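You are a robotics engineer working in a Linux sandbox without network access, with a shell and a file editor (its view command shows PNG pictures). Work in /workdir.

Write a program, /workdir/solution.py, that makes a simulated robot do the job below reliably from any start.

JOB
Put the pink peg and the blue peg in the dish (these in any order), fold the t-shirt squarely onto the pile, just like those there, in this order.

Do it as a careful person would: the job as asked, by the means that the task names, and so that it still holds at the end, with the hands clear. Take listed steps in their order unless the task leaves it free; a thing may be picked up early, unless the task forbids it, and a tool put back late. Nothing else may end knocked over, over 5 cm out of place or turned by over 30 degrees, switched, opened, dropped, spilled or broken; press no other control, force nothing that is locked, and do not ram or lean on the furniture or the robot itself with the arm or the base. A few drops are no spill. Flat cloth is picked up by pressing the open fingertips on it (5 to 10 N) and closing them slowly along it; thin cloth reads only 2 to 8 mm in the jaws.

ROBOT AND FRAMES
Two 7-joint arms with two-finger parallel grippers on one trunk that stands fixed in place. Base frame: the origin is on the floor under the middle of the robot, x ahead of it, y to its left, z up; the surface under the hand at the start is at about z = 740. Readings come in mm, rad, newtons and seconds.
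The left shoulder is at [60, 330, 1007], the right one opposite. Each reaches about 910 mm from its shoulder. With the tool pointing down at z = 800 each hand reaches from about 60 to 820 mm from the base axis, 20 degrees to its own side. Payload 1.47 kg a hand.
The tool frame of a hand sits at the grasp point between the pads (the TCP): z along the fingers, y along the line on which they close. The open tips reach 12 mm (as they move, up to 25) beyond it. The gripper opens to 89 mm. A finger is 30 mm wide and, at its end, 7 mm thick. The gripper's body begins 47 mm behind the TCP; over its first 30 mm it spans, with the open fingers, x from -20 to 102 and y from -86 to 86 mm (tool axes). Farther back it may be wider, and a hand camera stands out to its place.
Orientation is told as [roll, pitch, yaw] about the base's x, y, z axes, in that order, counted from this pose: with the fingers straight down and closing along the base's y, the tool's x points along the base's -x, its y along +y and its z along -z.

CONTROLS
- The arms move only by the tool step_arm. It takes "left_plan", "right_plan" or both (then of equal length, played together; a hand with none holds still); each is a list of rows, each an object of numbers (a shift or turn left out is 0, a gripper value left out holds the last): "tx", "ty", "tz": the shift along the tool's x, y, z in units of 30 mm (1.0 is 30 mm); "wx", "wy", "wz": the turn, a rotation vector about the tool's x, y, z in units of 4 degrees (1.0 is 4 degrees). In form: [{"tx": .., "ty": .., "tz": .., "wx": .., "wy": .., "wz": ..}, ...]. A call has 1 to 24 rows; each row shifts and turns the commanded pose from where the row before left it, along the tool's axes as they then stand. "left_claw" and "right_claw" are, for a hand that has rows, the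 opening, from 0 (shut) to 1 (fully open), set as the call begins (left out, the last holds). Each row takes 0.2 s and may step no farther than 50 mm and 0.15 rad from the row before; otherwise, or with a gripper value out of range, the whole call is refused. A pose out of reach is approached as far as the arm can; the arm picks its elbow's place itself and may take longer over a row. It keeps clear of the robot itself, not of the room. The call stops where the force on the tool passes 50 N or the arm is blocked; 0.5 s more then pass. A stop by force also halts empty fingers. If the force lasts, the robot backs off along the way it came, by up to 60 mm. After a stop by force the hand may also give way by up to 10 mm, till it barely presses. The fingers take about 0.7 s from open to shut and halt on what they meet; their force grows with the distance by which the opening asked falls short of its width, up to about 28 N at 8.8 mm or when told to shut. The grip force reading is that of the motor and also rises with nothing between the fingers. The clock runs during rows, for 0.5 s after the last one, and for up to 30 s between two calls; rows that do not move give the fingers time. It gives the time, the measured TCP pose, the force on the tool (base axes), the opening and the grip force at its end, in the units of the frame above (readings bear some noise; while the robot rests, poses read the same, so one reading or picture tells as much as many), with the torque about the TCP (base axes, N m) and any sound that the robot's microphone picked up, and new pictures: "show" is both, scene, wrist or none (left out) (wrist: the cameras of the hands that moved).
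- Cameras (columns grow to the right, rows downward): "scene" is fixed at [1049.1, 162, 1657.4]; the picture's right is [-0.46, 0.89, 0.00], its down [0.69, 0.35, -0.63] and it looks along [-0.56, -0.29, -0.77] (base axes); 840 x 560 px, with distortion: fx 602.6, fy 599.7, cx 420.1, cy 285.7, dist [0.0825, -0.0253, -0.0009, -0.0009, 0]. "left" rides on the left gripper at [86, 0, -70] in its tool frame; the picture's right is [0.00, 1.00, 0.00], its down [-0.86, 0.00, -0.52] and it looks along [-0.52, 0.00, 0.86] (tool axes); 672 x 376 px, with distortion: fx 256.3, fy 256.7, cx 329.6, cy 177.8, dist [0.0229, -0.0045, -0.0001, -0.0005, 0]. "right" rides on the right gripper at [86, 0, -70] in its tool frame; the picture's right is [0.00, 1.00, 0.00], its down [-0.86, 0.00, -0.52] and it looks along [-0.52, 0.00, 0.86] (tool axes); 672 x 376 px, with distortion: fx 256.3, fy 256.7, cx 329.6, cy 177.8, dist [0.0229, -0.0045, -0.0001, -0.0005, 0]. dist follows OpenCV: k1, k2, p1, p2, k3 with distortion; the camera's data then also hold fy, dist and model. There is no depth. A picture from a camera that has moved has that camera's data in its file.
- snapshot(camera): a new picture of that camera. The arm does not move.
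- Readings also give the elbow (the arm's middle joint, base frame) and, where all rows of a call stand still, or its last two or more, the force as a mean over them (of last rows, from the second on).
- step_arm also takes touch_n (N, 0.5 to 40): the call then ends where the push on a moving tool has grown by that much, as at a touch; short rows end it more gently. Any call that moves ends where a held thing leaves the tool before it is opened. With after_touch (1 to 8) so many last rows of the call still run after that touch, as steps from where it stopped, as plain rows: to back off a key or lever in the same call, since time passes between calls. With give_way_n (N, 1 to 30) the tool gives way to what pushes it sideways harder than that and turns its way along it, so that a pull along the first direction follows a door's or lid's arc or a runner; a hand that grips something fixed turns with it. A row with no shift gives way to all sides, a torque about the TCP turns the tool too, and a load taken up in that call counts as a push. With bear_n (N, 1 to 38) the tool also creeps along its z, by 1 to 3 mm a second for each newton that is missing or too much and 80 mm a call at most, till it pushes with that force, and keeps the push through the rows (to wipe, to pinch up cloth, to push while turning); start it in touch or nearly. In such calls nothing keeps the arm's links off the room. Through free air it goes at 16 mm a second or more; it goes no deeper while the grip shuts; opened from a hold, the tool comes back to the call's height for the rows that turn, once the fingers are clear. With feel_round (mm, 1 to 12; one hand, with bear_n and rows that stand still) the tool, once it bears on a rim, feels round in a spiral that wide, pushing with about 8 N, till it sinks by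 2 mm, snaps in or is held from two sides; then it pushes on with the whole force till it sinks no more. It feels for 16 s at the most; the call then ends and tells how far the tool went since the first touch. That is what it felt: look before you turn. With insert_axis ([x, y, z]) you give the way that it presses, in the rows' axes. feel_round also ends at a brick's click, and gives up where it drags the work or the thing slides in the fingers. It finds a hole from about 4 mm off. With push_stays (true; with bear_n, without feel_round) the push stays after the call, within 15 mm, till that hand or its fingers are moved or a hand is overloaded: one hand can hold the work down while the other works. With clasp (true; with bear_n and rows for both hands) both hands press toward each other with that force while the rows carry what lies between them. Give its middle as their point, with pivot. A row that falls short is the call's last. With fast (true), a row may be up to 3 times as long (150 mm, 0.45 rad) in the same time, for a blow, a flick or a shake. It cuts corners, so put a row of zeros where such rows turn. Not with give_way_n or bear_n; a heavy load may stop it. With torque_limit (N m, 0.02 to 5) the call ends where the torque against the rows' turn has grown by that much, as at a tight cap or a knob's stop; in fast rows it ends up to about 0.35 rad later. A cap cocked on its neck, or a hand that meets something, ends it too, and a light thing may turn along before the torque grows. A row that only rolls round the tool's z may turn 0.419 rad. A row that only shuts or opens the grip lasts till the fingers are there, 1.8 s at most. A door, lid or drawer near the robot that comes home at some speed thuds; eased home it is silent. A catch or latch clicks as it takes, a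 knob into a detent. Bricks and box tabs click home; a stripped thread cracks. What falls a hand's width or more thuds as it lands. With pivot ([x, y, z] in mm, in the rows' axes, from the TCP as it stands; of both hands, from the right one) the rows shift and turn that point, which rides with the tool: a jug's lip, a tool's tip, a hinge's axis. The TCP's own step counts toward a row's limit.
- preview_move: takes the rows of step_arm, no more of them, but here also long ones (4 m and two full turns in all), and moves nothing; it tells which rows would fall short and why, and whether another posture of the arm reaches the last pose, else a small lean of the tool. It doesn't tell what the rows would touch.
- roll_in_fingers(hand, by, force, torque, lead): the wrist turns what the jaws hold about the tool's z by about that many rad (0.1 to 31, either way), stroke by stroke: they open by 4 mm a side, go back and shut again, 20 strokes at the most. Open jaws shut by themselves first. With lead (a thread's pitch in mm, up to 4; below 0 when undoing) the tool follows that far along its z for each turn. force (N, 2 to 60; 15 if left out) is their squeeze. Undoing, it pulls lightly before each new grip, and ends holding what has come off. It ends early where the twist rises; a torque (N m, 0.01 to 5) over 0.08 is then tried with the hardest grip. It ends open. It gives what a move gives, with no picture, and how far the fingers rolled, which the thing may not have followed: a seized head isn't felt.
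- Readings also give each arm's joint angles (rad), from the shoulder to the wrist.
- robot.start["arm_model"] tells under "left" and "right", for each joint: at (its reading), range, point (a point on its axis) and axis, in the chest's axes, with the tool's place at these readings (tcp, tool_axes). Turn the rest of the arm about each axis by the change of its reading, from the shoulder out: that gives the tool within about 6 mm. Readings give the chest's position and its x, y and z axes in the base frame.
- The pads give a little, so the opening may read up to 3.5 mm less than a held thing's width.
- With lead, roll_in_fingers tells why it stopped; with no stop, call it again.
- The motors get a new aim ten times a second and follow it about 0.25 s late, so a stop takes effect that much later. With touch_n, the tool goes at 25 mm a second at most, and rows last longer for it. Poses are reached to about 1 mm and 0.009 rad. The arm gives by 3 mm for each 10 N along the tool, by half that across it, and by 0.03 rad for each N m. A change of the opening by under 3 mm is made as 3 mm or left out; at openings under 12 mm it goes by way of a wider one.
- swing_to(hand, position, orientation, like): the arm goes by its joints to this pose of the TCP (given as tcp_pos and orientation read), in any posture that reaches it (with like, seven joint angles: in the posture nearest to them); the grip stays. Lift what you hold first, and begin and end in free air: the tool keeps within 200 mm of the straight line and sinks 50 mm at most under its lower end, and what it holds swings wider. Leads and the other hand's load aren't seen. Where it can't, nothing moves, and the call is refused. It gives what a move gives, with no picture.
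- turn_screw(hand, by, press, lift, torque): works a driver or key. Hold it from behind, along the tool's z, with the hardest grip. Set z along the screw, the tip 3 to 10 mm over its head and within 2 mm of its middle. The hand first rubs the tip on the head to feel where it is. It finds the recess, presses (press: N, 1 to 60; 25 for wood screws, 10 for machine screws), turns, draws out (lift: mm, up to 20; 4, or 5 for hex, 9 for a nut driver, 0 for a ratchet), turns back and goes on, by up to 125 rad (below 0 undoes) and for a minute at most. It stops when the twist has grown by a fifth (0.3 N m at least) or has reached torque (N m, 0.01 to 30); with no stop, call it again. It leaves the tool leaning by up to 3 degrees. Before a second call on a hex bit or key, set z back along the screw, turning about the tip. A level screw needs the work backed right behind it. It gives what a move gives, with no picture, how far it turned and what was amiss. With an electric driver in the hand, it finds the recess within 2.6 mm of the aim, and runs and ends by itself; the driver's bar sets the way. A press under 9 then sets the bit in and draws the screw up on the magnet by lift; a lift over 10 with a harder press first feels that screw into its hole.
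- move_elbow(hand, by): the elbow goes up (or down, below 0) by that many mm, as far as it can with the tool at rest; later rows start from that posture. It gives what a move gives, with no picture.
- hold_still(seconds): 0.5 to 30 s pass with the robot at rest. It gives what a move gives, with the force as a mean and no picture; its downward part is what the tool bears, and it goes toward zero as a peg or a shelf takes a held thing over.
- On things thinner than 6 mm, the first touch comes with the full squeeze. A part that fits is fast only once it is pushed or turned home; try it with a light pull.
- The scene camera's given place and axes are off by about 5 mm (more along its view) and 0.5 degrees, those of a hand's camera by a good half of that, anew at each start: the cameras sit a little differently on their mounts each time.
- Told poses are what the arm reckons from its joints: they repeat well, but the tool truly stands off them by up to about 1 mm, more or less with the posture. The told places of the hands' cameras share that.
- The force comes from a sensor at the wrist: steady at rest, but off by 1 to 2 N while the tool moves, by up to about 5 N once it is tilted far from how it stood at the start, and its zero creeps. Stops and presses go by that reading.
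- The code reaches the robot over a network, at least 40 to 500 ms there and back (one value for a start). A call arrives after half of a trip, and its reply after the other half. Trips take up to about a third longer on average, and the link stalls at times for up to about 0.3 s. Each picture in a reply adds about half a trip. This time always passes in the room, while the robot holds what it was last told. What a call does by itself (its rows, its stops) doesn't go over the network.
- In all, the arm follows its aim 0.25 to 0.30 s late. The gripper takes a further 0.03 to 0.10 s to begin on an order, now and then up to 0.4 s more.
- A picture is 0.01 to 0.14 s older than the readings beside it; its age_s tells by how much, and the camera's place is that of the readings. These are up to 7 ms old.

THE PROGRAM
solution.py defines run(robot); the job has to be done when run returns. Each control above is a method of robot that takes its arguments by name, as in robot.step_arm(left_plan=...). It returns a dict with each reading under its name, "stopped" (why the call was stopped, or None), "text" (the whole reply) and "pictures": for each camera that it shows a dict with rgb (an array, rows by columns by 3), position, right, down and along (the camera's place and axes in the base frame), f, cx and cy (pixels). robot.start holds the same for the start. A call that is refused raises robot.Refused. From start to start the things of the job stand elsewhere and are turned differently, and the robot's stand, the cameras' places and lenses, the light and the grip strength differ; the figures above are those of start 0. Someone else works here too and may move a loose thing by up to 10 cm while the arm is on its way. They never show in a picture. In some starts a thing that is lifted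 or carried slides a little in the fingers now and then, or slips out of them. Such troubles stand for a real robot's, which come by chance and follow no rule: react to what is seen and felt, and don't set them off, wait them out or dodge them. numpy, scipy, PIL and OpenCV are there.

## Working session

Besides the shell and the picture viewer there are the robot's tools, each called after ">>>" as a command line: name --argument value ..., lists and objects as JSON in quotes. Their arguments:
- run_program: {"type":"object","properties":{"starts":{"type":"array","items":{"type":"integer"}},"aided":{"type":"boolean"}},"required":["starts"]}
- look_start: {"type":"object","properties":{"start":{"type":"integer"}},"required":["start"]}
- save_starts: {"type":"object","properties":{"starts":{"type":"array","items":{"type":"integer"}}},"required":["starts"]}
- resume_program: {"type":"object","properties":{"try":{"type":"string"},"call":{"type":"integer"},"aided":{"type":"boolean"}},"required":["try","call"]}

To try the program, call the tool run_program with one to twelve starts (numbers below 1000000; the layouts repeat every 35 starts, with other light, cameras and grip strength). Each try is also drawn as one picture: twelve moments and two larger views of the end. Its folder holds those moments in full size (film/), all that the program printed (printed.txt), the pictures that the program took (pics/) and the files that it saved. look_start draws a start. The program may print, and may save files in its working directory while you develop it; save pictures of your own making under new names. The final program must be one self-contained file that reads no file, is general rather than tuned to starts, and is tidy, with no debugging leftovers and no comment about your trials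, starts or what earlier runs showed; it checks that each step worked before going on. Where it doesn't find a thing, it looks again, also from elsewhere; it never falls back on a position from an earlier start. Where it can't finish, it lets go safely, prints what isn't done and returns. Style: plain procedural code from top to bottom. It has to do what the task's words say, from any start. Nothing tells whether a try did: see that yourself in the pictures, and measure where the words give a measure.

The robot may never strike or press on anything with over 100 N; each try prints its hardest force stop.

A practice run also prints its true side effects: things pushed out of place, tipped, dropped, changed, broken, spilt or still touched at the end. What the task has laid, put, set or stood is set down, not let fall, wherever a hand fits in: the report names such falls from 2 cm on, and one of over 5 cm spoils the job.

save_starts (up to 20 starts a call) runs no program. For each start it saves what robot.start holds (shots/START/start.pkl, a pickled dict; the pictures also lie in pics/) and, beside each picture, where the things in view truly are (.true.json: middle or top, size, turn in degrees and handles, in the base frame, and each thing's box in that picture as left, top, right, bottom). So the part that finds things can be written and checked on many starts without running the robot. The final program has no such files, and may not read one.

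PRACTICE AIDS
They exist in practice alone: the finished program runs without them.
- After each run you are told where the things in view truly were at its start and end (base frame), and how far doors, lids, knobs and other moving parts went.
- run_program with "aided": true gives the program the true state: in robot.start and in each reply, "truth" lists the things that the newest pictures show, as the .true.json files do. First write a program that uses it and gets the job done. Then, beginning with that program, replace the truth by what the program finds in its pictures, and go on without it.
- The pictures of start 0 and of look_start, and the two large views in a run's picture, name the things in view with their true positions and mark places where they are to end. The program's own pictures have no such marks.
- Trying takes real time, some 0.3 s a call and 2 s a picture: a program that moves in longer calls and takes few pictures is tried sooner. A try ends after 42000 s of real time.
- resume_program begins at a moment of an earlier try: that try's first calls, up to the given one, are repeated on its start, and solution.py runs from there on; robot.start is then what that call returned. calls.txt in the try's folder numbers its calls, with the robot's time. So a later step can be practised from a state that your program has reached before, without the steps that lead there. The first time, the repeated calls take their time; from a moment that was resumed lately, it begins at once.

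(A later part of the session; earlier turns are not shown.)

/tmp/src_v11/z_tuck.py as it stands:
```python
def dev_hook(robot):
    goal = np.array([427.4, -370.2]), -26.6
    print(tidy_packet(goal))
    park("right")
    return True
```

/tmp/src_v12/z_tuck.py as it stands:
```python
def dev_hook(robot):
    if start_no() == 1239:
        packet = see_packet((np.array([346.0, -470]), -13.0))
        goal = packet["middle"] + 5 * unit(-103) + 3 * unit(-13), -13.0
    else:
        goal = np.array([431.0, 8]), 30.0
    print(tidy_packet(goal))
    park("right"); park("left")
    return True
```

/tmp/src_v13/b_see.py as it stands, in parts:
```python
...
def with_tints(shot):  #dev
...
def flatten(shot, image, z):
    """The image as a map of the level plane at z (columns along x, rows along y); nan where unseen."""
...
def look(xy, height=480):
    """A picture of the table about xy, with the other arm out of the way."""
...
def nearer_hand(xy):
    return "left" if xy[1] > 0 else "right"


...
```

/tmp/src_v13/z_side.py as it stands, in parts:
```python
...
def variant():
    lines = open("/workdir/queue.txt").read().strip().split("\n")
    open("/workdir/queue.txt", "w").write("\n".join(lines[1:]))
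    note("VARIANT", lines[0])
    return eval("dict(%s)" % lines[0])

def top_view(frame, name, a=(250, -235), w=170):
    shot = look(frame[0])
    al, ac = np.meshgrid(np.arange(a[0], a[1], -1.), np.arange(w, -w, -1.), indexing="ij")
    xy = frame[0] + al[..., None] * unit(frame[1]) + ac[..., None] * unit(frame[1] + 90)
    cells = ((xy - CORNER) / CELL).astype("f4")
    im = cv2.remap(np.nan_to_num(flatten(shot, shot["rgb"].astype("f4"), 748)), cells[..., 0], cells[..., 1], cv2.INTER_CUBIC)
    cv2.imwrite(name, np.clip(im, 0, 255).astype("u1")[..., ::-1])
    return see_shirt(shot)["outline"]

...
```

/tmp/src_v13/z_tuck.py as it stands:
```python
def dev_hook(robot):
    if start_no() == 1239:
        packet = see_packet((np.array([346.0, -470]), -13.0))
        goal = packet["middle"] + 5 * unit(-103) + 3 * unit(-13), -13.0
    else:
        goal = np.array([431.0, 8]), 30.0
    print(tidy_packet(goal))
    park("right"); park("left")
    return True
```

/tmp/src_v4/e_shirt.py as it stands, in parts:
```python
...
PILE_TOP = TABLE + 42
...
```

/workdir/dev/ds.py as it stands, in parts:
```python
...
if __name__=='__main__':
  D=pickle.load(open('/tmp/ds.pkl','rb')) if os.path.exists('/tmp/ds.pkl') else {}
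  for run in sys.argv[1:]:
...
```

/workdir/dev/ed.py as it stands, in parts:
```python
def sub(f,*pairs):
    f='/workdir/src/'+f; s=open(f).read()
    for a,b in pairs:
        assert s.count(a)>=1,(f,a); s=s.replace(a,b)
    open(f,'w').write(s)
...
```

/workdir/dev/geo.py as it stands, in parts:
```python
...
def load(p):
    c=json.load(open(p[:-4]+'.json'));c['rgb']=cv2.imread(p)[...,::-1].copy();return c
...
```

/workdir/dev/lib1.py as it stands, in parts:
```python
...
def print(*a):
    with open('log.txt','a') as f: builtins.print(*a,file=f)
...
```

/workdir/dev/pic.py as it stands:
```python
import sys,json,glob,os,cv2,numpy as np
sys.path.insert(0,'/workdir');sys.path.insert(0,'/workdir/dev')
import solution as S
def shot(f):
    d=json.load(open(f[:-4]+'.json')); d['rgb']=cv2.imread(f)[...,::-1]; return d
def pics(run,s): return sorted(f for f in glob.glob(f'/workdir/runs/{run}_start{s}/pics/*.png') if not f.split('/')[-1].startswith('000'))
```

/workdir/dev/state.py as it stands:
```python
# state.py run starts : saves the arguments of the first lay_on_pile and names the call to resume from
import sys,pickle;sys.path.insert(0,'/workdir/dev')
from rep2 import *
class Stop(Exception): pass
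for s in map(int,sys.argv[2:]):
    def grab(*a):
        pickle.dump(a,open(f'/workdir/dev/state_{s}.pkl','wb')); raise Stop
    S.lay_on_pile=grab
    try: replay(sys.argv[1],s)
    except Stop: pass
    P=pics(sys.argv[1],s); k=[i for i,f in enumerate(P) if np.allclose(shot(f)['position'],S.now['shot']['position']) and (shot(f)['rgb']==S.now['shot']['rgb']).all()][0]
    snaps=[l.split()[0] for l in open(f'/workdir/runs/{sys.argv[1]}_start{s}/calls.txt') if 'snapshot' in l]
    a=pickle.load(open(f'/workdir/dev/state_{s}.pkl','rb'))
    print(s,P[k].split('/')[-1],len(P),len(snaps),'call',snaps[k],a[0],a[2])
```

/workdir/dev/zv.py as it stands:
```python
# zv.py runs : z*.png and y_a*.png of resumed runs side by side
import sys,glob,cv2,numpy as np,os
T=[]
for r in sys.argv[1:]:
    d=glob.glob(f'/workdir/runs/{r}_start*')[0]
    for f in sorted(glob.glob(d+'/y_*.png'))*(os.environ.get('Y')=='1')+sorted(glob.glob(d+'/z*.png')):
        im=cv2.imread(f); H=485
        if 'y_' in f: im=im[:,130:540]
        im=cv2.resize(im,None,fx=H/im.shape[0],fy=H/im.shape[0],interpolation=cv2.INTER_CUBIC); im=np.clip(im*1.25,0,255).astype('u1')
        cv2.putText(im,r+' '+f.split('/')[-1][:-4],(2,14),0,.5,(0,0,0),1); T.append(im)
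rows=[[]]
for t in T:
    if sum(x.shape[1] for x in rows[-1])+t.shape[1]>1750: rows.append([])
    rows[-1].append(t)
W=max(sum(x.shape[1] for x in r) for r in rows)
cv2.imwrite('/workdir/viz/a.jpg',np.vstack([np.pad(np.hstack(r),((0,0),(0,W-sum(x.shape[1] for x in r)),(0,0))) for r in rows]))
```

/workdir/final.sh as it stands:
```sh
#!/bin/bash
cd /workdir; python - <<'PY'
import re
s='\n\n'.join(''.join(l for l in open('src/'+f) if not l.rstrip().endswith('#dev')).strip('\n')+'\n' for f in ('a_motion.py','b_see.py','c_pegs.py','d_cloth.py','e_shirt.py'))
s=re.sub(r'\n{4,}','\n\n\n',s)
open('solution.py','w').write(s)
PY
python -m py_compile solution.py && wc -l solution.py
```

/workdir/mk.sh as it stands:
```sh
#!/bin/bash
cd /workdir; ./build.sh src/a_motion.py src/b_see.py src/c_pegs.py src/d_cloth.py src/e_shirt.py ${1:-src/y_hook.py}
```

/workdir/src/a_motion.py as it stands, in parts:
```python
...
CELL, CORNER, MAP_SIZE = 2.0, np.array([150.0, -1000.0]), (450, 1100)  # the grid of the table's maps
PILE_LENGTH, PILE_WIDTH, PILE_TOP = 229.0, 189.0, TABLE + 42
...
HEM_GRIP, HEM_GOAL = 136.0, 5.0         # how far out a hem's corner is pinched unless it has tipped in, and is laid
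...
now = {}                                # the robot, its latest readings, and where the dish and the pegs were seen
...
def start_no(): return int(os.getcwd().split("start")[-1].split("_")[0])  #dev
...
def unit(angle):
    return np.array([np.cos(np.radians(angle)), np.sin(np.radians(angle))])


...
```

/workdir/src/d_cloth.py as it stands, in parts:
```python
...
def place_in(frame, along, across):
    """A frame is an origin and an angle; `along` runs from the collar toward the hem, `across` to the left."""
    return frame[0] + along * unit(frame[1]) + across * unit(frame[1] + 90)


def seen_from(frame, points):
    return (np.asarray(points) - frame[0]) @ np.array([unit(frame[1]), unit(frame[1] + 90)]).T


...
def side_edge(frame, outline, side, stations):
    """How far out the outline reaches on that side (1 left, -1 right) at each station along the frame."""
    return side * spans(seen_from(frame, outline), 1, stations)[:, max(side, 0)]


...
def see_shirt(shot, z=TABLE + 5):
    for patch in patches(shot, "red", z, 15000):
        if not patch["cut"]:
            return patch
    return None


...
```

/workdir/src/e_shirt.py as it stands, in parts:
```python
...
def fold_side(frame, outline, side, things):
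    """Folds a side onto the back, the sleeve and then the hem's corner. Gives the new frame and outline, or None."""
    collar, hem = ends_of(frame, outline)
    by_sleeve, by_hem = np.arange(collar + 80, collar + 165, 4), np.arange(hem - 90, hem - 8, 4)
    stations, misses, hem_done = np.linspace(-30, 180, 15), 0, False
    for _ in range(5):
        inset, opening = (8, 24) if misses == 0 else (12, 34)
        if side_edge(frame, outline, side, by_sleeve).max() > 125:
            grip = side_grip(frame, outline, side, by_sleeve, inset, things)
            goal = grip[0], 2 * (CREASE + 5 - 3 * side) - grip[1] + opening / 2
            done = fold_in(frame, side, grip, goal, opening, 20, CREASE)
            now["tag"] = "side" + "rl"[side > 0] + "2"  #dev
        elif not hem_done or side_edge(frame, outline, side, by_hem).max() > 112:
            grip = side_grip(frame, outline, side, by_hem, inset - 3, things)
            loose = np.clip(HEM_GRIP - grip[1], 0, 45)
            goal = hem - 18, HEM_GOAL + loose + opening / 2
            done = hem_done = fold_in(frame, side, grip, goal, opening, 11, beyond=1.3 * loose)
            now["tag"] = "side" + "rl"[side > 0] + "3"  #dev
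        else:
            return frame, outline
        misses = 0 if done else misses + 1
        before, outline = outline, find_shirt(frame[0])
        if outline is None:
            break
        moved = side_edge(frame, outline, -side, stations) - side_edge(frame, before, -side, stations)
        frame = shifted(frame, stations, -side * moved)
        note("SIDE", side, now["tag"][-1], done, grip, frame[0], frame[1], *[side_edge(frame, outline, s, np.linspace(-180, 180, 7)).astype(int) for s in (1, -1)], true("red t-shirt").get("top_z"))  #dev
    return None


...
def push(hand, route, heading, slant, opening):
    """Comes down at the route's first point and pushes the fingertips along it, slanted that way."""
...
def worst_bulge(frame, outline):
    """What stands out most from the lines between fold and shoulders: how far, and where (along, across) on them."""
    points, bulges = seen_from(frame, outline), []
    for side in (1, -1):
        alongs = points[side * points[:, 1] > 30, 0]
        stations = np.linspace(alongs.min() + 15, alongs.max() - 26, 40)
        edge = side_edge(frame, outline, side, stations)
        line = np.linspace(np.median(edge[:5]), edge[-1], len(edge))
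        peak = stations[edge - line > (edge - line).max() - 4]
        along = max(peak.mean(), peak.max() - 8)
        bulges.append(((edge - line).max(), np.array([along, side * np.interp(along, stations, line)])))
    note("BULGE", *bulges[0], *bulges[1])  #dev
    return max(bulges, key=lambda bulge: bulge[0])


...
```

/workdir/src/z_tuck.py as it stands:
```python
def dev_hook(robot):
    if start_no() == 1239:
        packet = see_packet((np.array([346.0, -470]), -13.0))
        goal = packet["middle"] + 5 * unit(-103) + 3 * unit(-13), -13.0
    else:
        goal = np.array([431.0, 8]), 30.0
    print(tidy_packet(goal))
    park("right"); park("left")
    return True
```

View /workdir/viz/a.jpg

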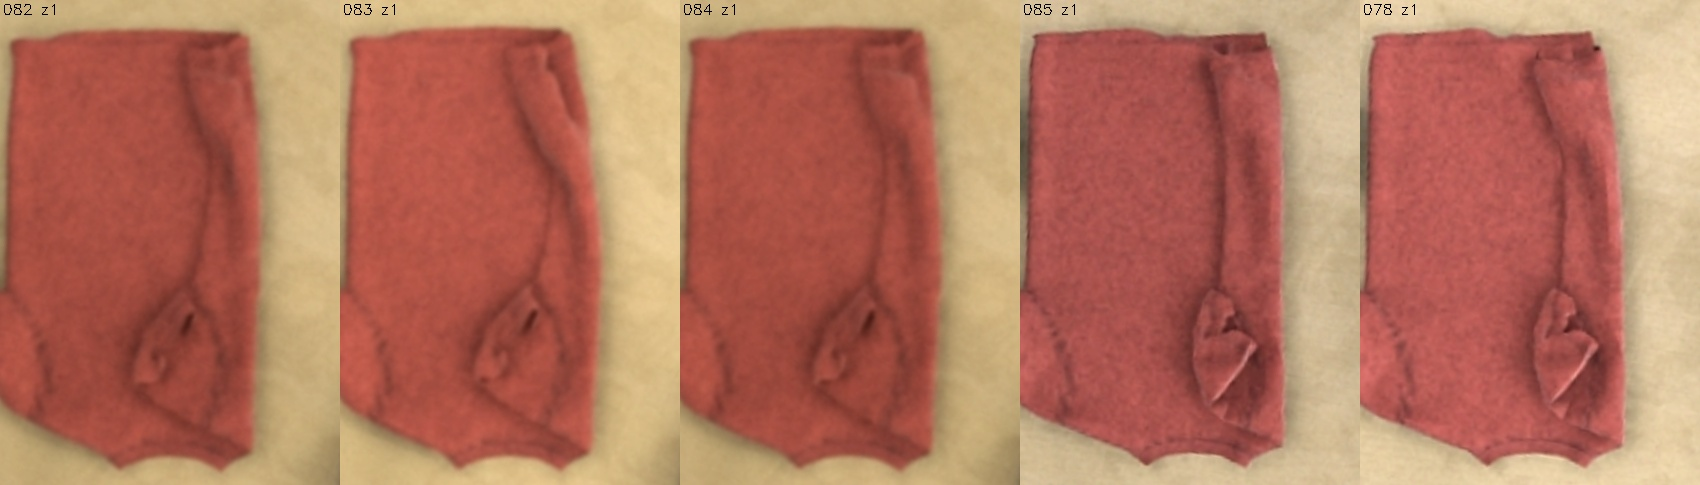

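```bash
cd /workdir && cat > queue.txt <<'E'
route="[(g[0],107,45),(g[0],80,90),(g[0],28,85),(g[0],30,50),(g[0],38,11)]"
route="(lambda L:[(g[0]+s*(to[0]-g[0]),g[1]+s*(17+L-g[1])-1.3*L*o,11+(85-L)*h) for s,h,o in ((0.1,0.4,0),(0.4,0.95,0),(0.6,0.95,1),(0.88,0.42,1),(1,0,0))])(136-g[1])",stroke=-8
route="[(g[0],107,45),(g[0],80,85),(g[0],40,85),(g[0],33,50),(g[0],42,11)]",stroke=0
route="[(g[0],107,45),(g[0],80,85),(g[0],40,85),(g[0],33,50),(g[0],42,11)]",stroke=8
E
```

```text
(no output)
```

>>> resume_program --try "080_start1459" --call 114

```text
start 1459: the program ran to its end; ended at 242 s after 12 calls; force stops 0; side effects: none; picture: runs/086_start1459/film.png
truly, at the start (base frame, mm): pink peg middle [267.0, 218.0, 754.0], turned -89.0 degrees; line dish top [457.0, 294.0, 744.0], turned 96.0 degrees; blue peg middle [337.0, 219.0, 754.0], turned -89.0 degrees; red t-shirt middle [687.0, -444.0, 772.0], its own corners (two of the hem, then the upper outer ends) [[608.0, -452.0, 741.0], [680.0, -441.0, 741.0], [740.0, -541.0, 741.0], [629.0, -369.0, 741.0]], the middle of its top edge [771.0, -464.0, 745.0], 21% lying open; folded yellow t-shirt middle [364.0, -353.0, 771.0], turned -80.0 degrees; folded blue t-shirt middle [375.0, -341.0, 750.0], turned -83.0 degrees; wooden mat middle [302.0, 219.0, 743.0], turned -89.0 degrees; dish middle [457.0, 294.0, 760.0], turned 96.0 degrees
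truly, at the end (base frame, mm): pink peg middle [437.0, 291.0, 752.0], turned -84.0 degrees; line dish top [455.0, 294.0, 744.0], turned 96.0 degrees; blue peg middle [467.0, 293.0, 752.0], turned -84.0 degrees; red t-shirt middle [492.0, 25.0, 746.0], its own corners (two of the hem, then the upper outer ends) [[632.0, 235.0, 742.0], [697.0, 80.0, 750.0], [400.0, -40.0, 760.0], [374.0, 109.0, 752.0]], the middle of its top edge [325.0, -86.0, 742.0], 71% lying open; folded yellow t-shirt middle [364.0, -353.0, 771.0], turned -80.0 degrees; folded blue t-shirt middle [375.0, -341.0, 750.0], turned -83.0 degrees
```

>>> resume_program --try "080_start1459" --call 114

```text
start 1459: the program ran to its end; ended at 241 s after 12 calls; force stops 0; side effects: none; picture: runs/087_start1459/film.png
truly, at the start (base frame, mm): pink peg middle [267.0, 218.0, 754.0], turned -89.0 degrees; line dish top [457.0, 294.0, 744.0], turned 96.0 degrees; blue peg middle [337.0, 219.0, 754.0], turned -89.0 degrees; red t-shirt middle [687.0, -444.0, 772.0], its own corners (two of the hem, then the upper outer ends) [[608.0, -452.0, 741.0], [680.0, -441.0, 741.0], [740.0, -541.0, 741.0], [629.0, -369.0, 741.0]], the middle of its top edge [771.0, -464.0, 745.0], 21% lying open; folded yellow t-shirt middle [364.0, -353.0, 771.0], turned -80.0 degrees; folded blue t-shirt middle [375.0, -341.0, 750.0], turned -83.0 degrees; wooden mat middle [302.0, 219.0, 743.0], turned -89.0 degrees; dish middle [457.0, 294.0, 760.0], turned 96.0 degrees
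truly, at the end (base frame, mm): pink peg middle [437.0, 291.0, 752.0], turned -84.0 degrees; line dish top [455.0, 294.0, 744.0], turned 96.0 degrees; blue peg middle [467.0, 293.0, 752.0], turned -84.0 degrees; red t-shirt middle [492.0, 25.0, 747.0], its own corners (two of the hem, then the upper outer ends) [[636.0, 235.0, 742.0], [697.0, 81.0, 748.0], [398.0, -39.0, 760.0], [376.0, 109.0, 752.0]], the middle of its top edge [324.0, -86.0, 742.0], 71% lying open; folded yellow t-shirt middle [364.0, -353.0, 771.0], turned -80.0 degrees; folded blue t-shirt middle [375.0, -341.0, 750.0], turned -83.0 degrees
```

>>> resume_program --try "080_start1459" --call 114

```text
start 1459: the program ran to its end; ended at 241 s after 12 calls; force stops 0; side effects: none; picture: runs/088_start1459/film.png
truly, at the start (base frame, mm): pink peg middle [267.0, 218.0, 754.0], turned -89.0 degrees; line dish top [457.0, 294.0, 744.0], turned 96.0 degrees; blue peg middle [337.0, 219.0, 754.0], turned -89.0 degrees; red t-shirt middle [687.0, -444.0, 772.0], its own corners (two of the hem, then the upper outer ends) [[608.0, -452.0, 741.0], [680.0, -441.0, 741.0], [740.0, -541.0, 741.0], [629.0, -369.0, 741.0]], the middle of its top edge [771.0, -464.0, 745.0], 21% lying open; folded yellow t-shirt middle [364.0, -353.0, 771.0], turned -80.0 degrees; folded blue t-shirt middle [375.0, -341.0, 750.0], turned -83.0 degrees; wooden mat middle [302.0, 219.0, 743.0], turned -89.0 degrees; dish middle [457.0, 294.0, 760.0], turned 96.0 degrees
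truly, at the end (base frame, mm): pink peg middle [437.0, 291.0, 752.0], turned -84.0 degrees; line dish top [455.0, 294.0, 744.0], turned 96.0 degrees; blue peg middle [467.0, 293.0, 752.0], turned -84.0 degrees; red t-shirt middle [492.0, 25.0, 746.0], its own corners (two of the hem, then the upper outer ends) [[632.0, 235.0, 742.0], [700.0, 71.0, 748.0], [399.0, -40.0, 760.0], [374.0, 109.0, 752.0]], the middle of its top edge [325.0, -86.0, 742.0], 72% lying open; folded yellow t-shirt middle [364.0, -353.0, 771.0], turned -80.0 degrees; folded blue t-shirt middle [375.0, -341.0, 750.0], turned -83.0 degrees
```

>>> resume_program --try "080_start1459" --call 114

```text
start 1459: the program ran to its end; ended at 241 s after 12 calls; force stops 0; side effects: none; picture: runs/089_start1459/film.png
truly, at the start (base frame, mm): pink peg middle [267.0, 218.0, 754.0], turned -89.0 degrees; line dish top [457.0, 294.0, 744.0], turned 96.0 degrees; blue peg middle [337.0, 219.0, 754.0], turned -89.0 degrees; red t-shirt middle [687.0, -444.0, 772.0], its own corners (two of the hem, then the upper outer ends) [[608.0, -452.0, 741.0], [680.0, -441.0, 741.0], [740.0, -541.0, 741.0], [629.0, -369.0, 741.0]], the middle of its top edge [771.0, -464.0, 745.0], 21% lying open; folded yellow t-shirt middle [364.0, -353.0, 771.0], turned -80.0 degrees; folded blue t-shirt middle [375.0, -341.0, 750.0], turned -83.0 degrees; wooden mat middle [302.0, 219.0, 743.0], turned -89.0 degrees; dish middle [457.0, 294.0, 760.0], turned 96.0 degrees
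truly, at the end (base frame, mm): pink peg middle [437.0, 291.0, 752.0], turned -84.0 degrees; line dish top [455.0, 294.0, 744.0], turned 96.0 degrees; blue peg middle [467.0, 293.0, 752.0], turned -84.0 degrees; red t-shirt middle [491.0, 25.0, 746.0], its own corners (two of the hem, then the upper outer ends) [[633.0, 234.0, 742.0], [701.0, 76.0, 749.0], [395.0, -40.0, 760.0], [374.0, 109.0, 752.0]], the middle of its top edge [324.0, -86.0, 742.0], 72% lying open; folded yellow t-shirt middle [364.0, -353.0, 771.0], turned -80.0 degrees; folded blue t-shirt middle [375.0, -341.0, 750.0], turned -83.0 degrees
```

```bash
cd /workdir && rm -f viz/a.jpg && python dev/zv.py 086 087 088 089
```

```text
(no output)
```

View /workdir/viz/a.jpg

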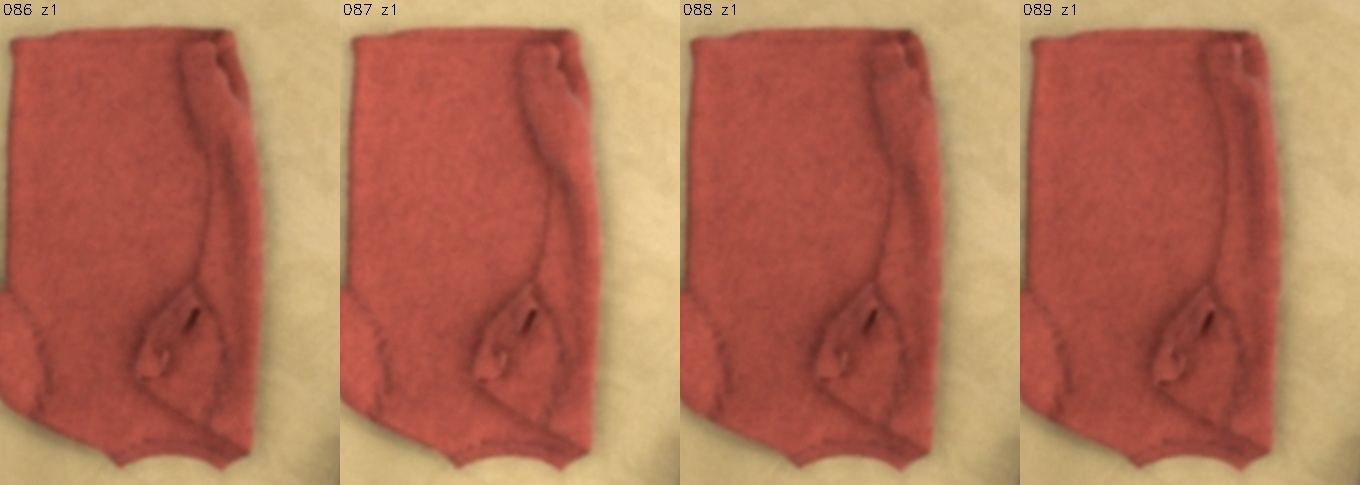

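```bash
cd /workdir && PYTHONPATH=dev python - <<'E'
from ed import *
sub('e_shirt.py',('np.clip(HEM_GRIP - grip[1], 0, 45)','np.clip(1.4 * (HEM_GRIP - grip[1]), 0, 45)'),('beyond=1.3 * loose','beyond=0.8 * loose'))
E
./mk.sh; rm -f viz/a.jpg; python - <<'E'
import sys;sys.path.insert(0,'/workdir/dev')
from halfstat import *
P=[f for f in pics('071','1433') if 'scene' in f][-5:]; T=[]
fr=(np.array([494.8,82.4]),16.1)
for f in P:
    c=shot(f); k=1
    al,ac=np.meshgrid(np.arange(250,-250,-1.),np.arange(170,-170,-1.),indexing='ij')
    xy=fr[0]+al[...,None]*S.unit(fr[1])+ac[...,None]*S.unit(fr[1]+90)
    Pp=np.dstack([xy,al*0+744])-c['position']
    u,v,dd=(Pp@np.array(c[x]) for x in ('right','down','along')); u/=dd; v/=dd; r2=u*u+v*v; k1,k2=c['dist'][:2]; rad=1+r2*(k1+r2*k2)
    im=cv2.remap(np.ascontiguousarray(c['rgb']),(c['cx']+c['f']*u*rad).astype('f4'),(c['cy']+c['fy']*v*rad).astype('f4'),cv2.INTER_CUBIC)[...,::-1].copy()
    for x in (80,170,260): cv2.line(im,(x,0),(x,500),(255,255,0))
    for y in (250,464): cv2.line(im,(0,y),(340,y),(255,255,0))
    T.append(im)
cv2.imwrite('/workdir/viz/a.jpg',np.hstack(T))
E
```

```text
built
```

View /workdir/viz/a.jpg

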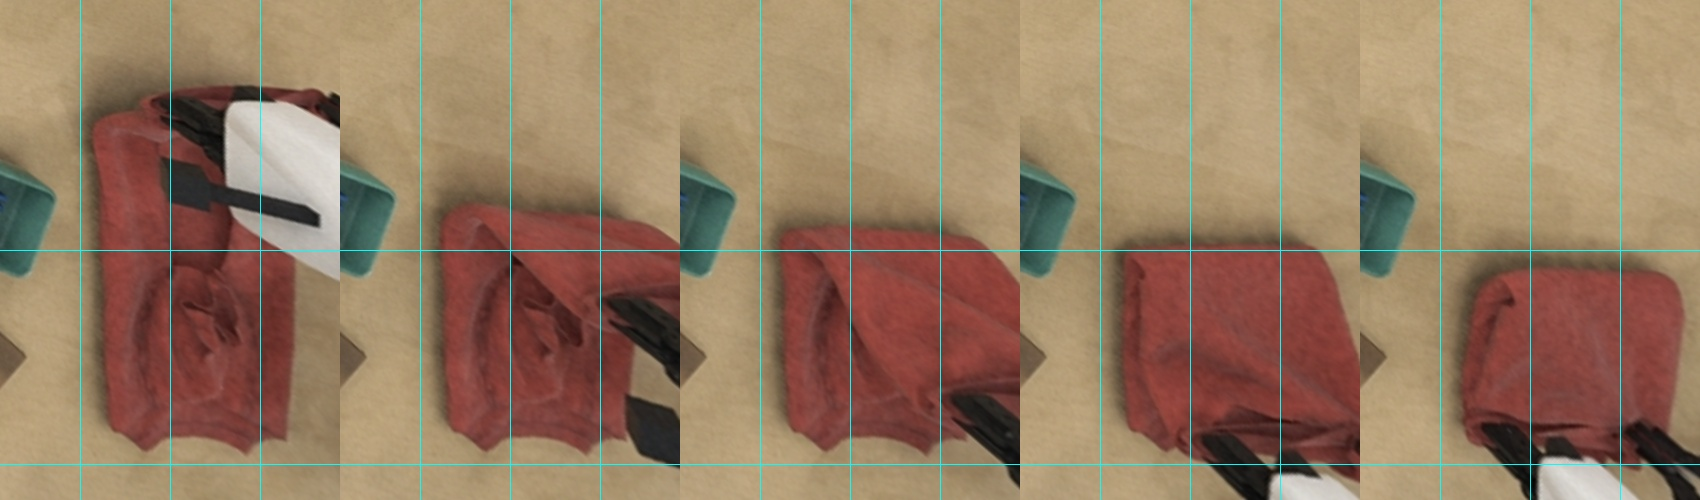

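```bash
cd /workdir && python dev/ds.py 080 && cat > /tmp/v5.py <<'E'
import sys,pickle;sys.path.insert(0,'/workdir/dev')
from pic import *
D=pickle.load(open('/tmp/ds.pkl','rb')); R=[]
for s,d in D.items():
    fr=d['pile']; p=S.seen_from(fr,d['land']); sp=[]
    for side in (1,-1):
        al=p[side*p[:,1]>30,0]; st=np.linspace(al.min()+15,al.max()-26,40); e=S.side_edge(fr,d['land'],side,st)
        sp.append((np.median(e[:5]),e[-1]))
    sp=np.array(sp); R.append((int(s),*sp.sum(0),*(sp[:,1]-sp[:,0]),(sp[:,1]-sp[:,0]).sum(),*d['bulge']))
R=np.array(R); R=R[np.argsort(-R[:,5])]; np.set_printoptions(suppress=True); print(R[:12].round().astype(int)); print(R.mean(0).round(),R.std(0).round())
T=[]
for r in R[:12]:
    im=D[str(int(r[0]))]['im2'].copy(); cv2.putText(im,'%d %d'%(r[0],r[5]),(2,12),0,.45,(0,0,0),1); T.append(im)
cv2.imwrite('/workdir/viz/a.jpg',np.vstack([np.hstack(T[:6]),np.hstack(T[6:])]))
E
rm -f viz/a.jpg; python /tmp/v5.py
```

```text
71
[[1459  177  211    4   30   34    1    5]
 [1144  170  192   11   11   22    7    7]
 [1424  175  181    2    4    7    9   26]
 [1307  168  174    2    4    6    6    5]
 [1300  178  184   -5   11    6   18    6]
 [1146  173  178    6   -1    5    4    5]
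 [1242  177  181   -7   11    4    7    2]
 [1432  188  192   14  -10    4    5    5]
 [1132  176  179    3    0    3   10    6]
 [1388  179  182    4   -1    3    4    3]
 [1429  179  182    1    2    3    5    8]
 [1414  176  178    9   -6    3    4    4]]
[1321.  180.  172.   -1.   -7.   -8.    9.   10.] [115.   6.  10.   7.  10.  11.   6.   8.]
```

View /workdir/viz/a.jpg

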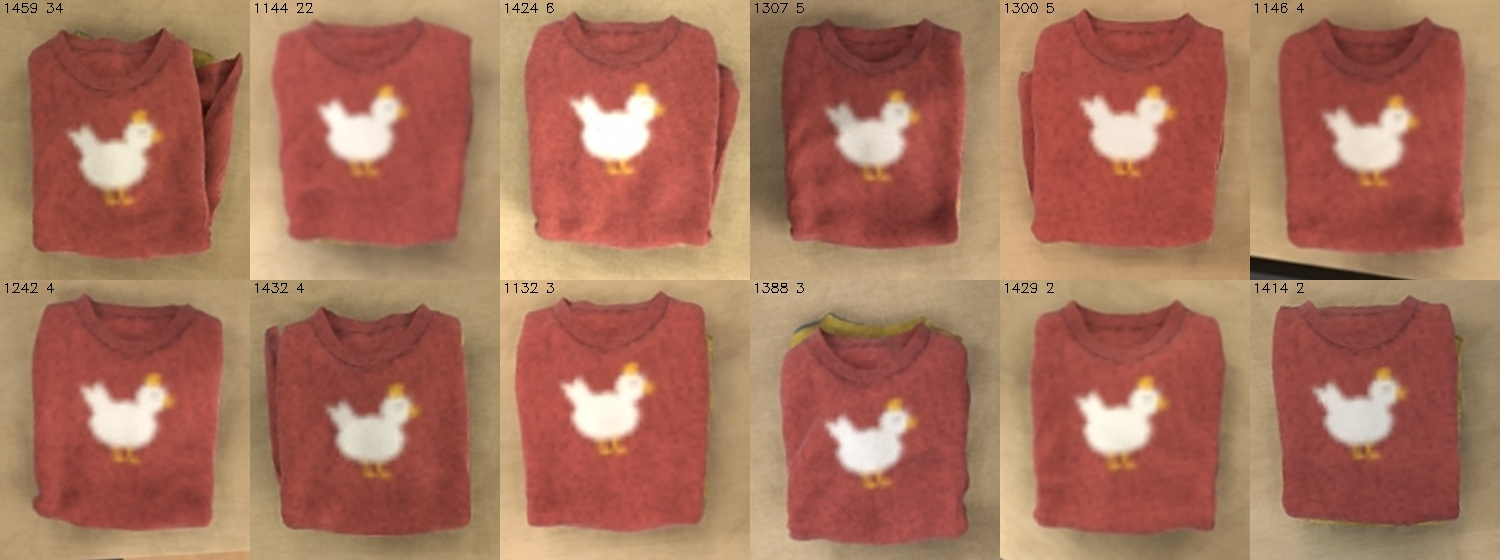

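```bash
cd /workdir && PYTHONPATH=dev python - <<'E'
from ed import *
sub('e_shirt.py',('''    points, bulges = seen_from(frame, outline), []
    for side in (1, -1):
        alongs = points[side * points[:, 1] > 30, 0]
        stations = np.linspace(alongs.min() + 15, alongs.max() - 26, 40)
        edge = side_edge(frame, outline, side, stations)
        line = np.linspace(np.median(edge[:5]), edge[-1], len(edge))
''','''    points, sides, bulges = seen_from(frame, outline), {}, []
    for side in (1, -1):
        alongs = points[side * points[:, 1] > 30, 0]
        stations = np.linspace(alongs.min() + 15, alongs.max() - 26, 40)
        sides[side] = stations, side_edge(frame, outline, side, stations)
    too_wide = max(0.0, sum(edge[-1] for _, edge in sides.values()) - (PILE_WIDTH - 4))
    for side, (stations, edge) in sides.items():
        fold = np.median(edge[:5])
        line = np.linspace(fold, max(edge[-1] - too_wide, min(edge[-1], fold)), len(edge))
'''))
s=open('/workdir/src/z_side.py').read()
head=s[:s.index('def top_view')]
open('/workdir/src/z_tuck.py','w').write(head+'''def pile_view(frame, name):
    shot = look(frame[0], 400)
    al, ac = np.meshgrid(np.arange(145, -145, -.6), np.arange(135, -135, -.6), indexing="ij")
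    xy = frame[0] + al[..., None] * unit(frame[1]) + ac[..., None] * unit(frame[1] + 90)
    cells = ((xy - CORNER) / CELL).astype("f4")
    im = cv2.remap(np.nan_to_num(flatten(shot, shot["rgb"].astype("f4"), 792)), cells[..., 0], cells[..., 1], cv2.INTER_CUBIC)
    im = np.clip(im, 0, 255).astype("u1")[..., ::-1].copy()
    cv2.rectangle(im, (int(40.5 / .6), int(30.5 / .6)), (int(229.5 / .6), int(259.5 / .6)), (200, 200, 0), 1)
    cv2.imwrite(name, im)
    return see_shirt(shot, PILE_TOP + 10)["outline"]

def dev_hook(robot):
    now["tag"] = "pile"
    v = variant()
    frame = {1459: (np.array([358.7, -349.3]), 11.3), 1424: pickle.load(open("/workdir/dev/state_1424.pkl", "rb"))[2]}[start_no()]
    outline = pile_view(frame, "z0.png") if v.get("first") else see_shirt(with_tints(dict(list(robot.start["pictures"].values())[0])), PILE_TOP + 10)["outline"]
    for k in range(v.get("n", 1)):
        bulge, place = worst_bulge(frame, outline)
        if bulge < 10: break
        side, line, rim = np.sign(place[1]), abs(place[1]), max(PILE_WIDTH / 2, abs(place[1]))
        env = dict(line=line, rim=rim, bulge=bulge, out=max(line + bulge, rim) + 35, a=place[0])
        route = [[*place_in(frame, along, side * across), PILE_TOP + up] for along, across, up in eval(v["route"], env)]
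        push(nearer_hand(place_in(frame, place[0], side * (line + 130))), route, frame[1], v.get("slant", 25), v.get("open", 0))
        outline = pile_view(frame, "z%d.png" % (k + 1))
    worst_bulge(frame, outline)
    return True
''')
E
./mk.sh; python dev/state.py 061 1424; grep snapshot runs/061_start1424/calls.txt | tail -3; grep snapshot runs/080_start1459/calls.txt | tail -2
python - <<'E'
import sys,pickle;sys.path.insert(0,'/workdir/dev')
from pic import *
D=pickle.load(open('/tmp/ds.pkl','rb'))
print([(s,round(max(d['bulge'])),round(S.worst_bulge(d['pile'],d['land'])[0])) for s,d in D.items() if abs(max(d['bulge'])-S.worst_bulge(d['pile'],d['land'])[0])>0.5])
print(S.worst_bulge(D['1459']['pile'],D['1459']['land']))
E
./mk.sh src/z_tuck.py; cat > queue.txt <<'E'
first=1,route="[(a,out,-12),(a,rim+8,-12),(a,rim+2,6),(a,line-30,6)]",slant=45
route="[(a,out,-12),(a,rim+8,-12),(a,rim+2,6),(a,line-25,6)]",slant=25
E
```

```text
built
1424 204_right.png 32 32 call 170 (array([518.2470729 ,  -3.01586765]), np.float64(25.042704786922926)) (array([ 365.56738281, -349.92346191]), 11.768288612365723)
170 288.4 s snapshot
187 325.7 s snapshot
194 341.4 s snapshot
169 337.1 s snapshot
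186 378.8 s snapshot
[('1144', 7, 13), ('1432', 5, 10), ('1459', 5, 27)]
(np.float64(27.314918641778036), array([ 76.21727977, -89.29483199]))
built
```

>>> resume_program --try "061_start1424" --call 187

```text
start 1424: the program ran to its end; ended at 343 s after 8 calls; force stops 0; side effects: none; picture: runs/090_start1424/film.png
truly, at the start (base frame, mm): pink peg middle [267.0, 218.0, 754.0], turned -89.0 degrees; line dish top [457.0, 294.0, 744.0], turned 96.0 degrees; blue peg middle [337.0, 219.0, 754.0], turned -89.0 degrees; red t-shirt middle [687.0, -444.0, 772.0], its own corners (two of the hem, then the upper outer ends) [[608.0, -452.0, 741.0], [680.0, -441.0, 741.0], [740.0, -541.0, 741.0], [629.0, -369.0, 741.0]], the middle of its top edge [771.0, -464.0, 745.0], 21% lying open; folded yellow t-shirt middle [364.0, -353.0, 771.0], turned -80.0 degrees; folded blue t-shirt middle [375.0, -341.0, 750.0], turned -83.0 degrees; wooden mat middle [302.0, 219.0, 743.0], turned -89.0 degrees; dish middle [457.0, 294.0, 760.0], turned 96.0 degrees
truly, at the end (base frame, mm): pink peg middle [444.0, 291.0, 752.0], turned -84.0 degrees; line dish top [459.0, 294.0, 744.0], turned 96.0 degrees; blue peg middle [473.0, 294.0, 752.0], turned -83.0 degrees; red t-shirt middle [361.0, -352.0, 795.0], its own corners (two of the hem, then the upper outer ends) [[431.0, -305.0, 786.0], [454.0, -420.0, 802.0], [427.0, -361.0, 789.0], [352.0, -344.0, 800.0]], the middle of its top edge [479.0, -325.0, 779.0], 29% lying open; folded yellow t-shirt middle [364.0, -353.0, 771.0], turned -80.0 degrees; folded blue t-shirt middle [375.0, -341.0, 750.0], turned -83.0 degrees
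```

>>> resume_program --try "061_start1424" --call 187

```text
start 1424: the program ran to its end; ended at 342 s after 7 calls; force stops 0; side effects: none; picture: runs/091_start1424/film.png
truly, at the start (base frame, mm): pink peg middle [267.0, 218.0, 754.0], turned -89.0 degrees; line dish top [457.0, 294.0, 744.0], turned 96.0 degrees; blue peg middle [337.0, 219.0, 754.0], turned -89.0 degrees; red t-shirt middle [687.0, -444.0, 772.0], its own corners (two of the hem, then the upper outer ends) [[608.0, -452.0, 741.0], [680.0, -441.0, 741.0], [740.0, -541.0, 741.0], [629.0, -369.0, 741.0]], the middle of its top edge [771.0, -464.0, 745.0], 21% lying open; folded yellow t-shirt middle [364.0, -353.0, 771.0], turned -80.0 degrees; folded blue t-shirt middle [375.0, -341.0, 750.0], turned -83.0 degrees; wooden mat middle [302.0, 219.0, 743.0], turned -89.0 degrees; dish middle [457.0, 294.0, 760.0], turned 96.0 degrees
truly, at the end (base frame, mm): pink peg middle [444.0, 291.0, 752.0], turned -84.0 degrees; line dish top [459.0, 294.0, 744.0], turned 96.0 degrees; blue peg middle [473.0, 294.0, 752.0], turned -83.0 degrees; red t-shirt middle [361.0, -352.0, 795.0], its own corners (two of the hem, then the upper outer ends) [[430.0, -305.0, 786.0], [451.0, -425.0, 797.0], [427.0, -361.0, 788.0], [352.0, -343.0, 800.0]], the middle of its top edge [479.0, -325.0, 778.0], 29% lying open; folded yellow t-shirt middle [363.0, -352.0, 771.0], turned -80.0 degrees; folded blue t-shirt middle [375.0, -341.0, 750.0], turned -83.0 degrees
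```

```bash
cd /workdir && rm -f viz/a.jpg && python dev/zv.py 090 091; cut -c1-200 runs/09[01]_start1424/log.txt | grep -v "swin\|snap"
```

```text
VARIANT first=1,route="[(a,out,-12),(a,rim+8,-12),(a,rim+2,6),(a,line-30,6)]",slant=45
BULGE 10.6 [72.7, 89.6] 25.9 [44.8, -87.9]
#3 step t=330.7 real=3 r [442, -503, 822, 12, -9, 44] F[-0.1, 0.1, 0.0] w0.0  
#4 step t=336.9 real=60 r [425, -414, 806, 12, -9, 44] F[0.3, -0.6, 0.2] w0.0  
#5 step t=339.0 real=31 r [435, -458, 935, 12, -9, 44] F[0.4, -0.3, 0.0] w0.0  
#7 step t=343.0 real=2 r [300, -350, 1140, 0, 31, 0] F[0.1, -0.1, 0.1] w88.8  
BULGE 10.2 [71.3, 91.7] 16.6 [50.0, -84.8]
VARIANT route="[(a,out,-12),(a,rim+8,-12),(a,rim+2,6),(a,line-25,6)]",slant=25
BULGE 9.1 [72.7, 91.7] 25.9 [44.8, -87.9]
#2 step t=329.9 real=3 r [442, -496, 827, 11, -5, 25] F[0.1, 0.0, 0.0] w0.0  
#3 step t=335.9 real=52 r [425, -412, 810, 12, -5, 25] F[0.2, -0.5, 0.1] w0.0  
#4 step t=338.0 real=23 r [432, -457, 940, 12, -5, 24] F[0.2, 0.0, -0.4] w0.0  
#6 step t=341.8 real=2 r [300, -350, 1140, 0, 31, 0] F[0.2, -0.1, 0.1] w88.8  
BULGE 10.6 [66.4, 91.6] 18.2 [35.6, -85.1]
```

View /workdir/viz/a.jpg

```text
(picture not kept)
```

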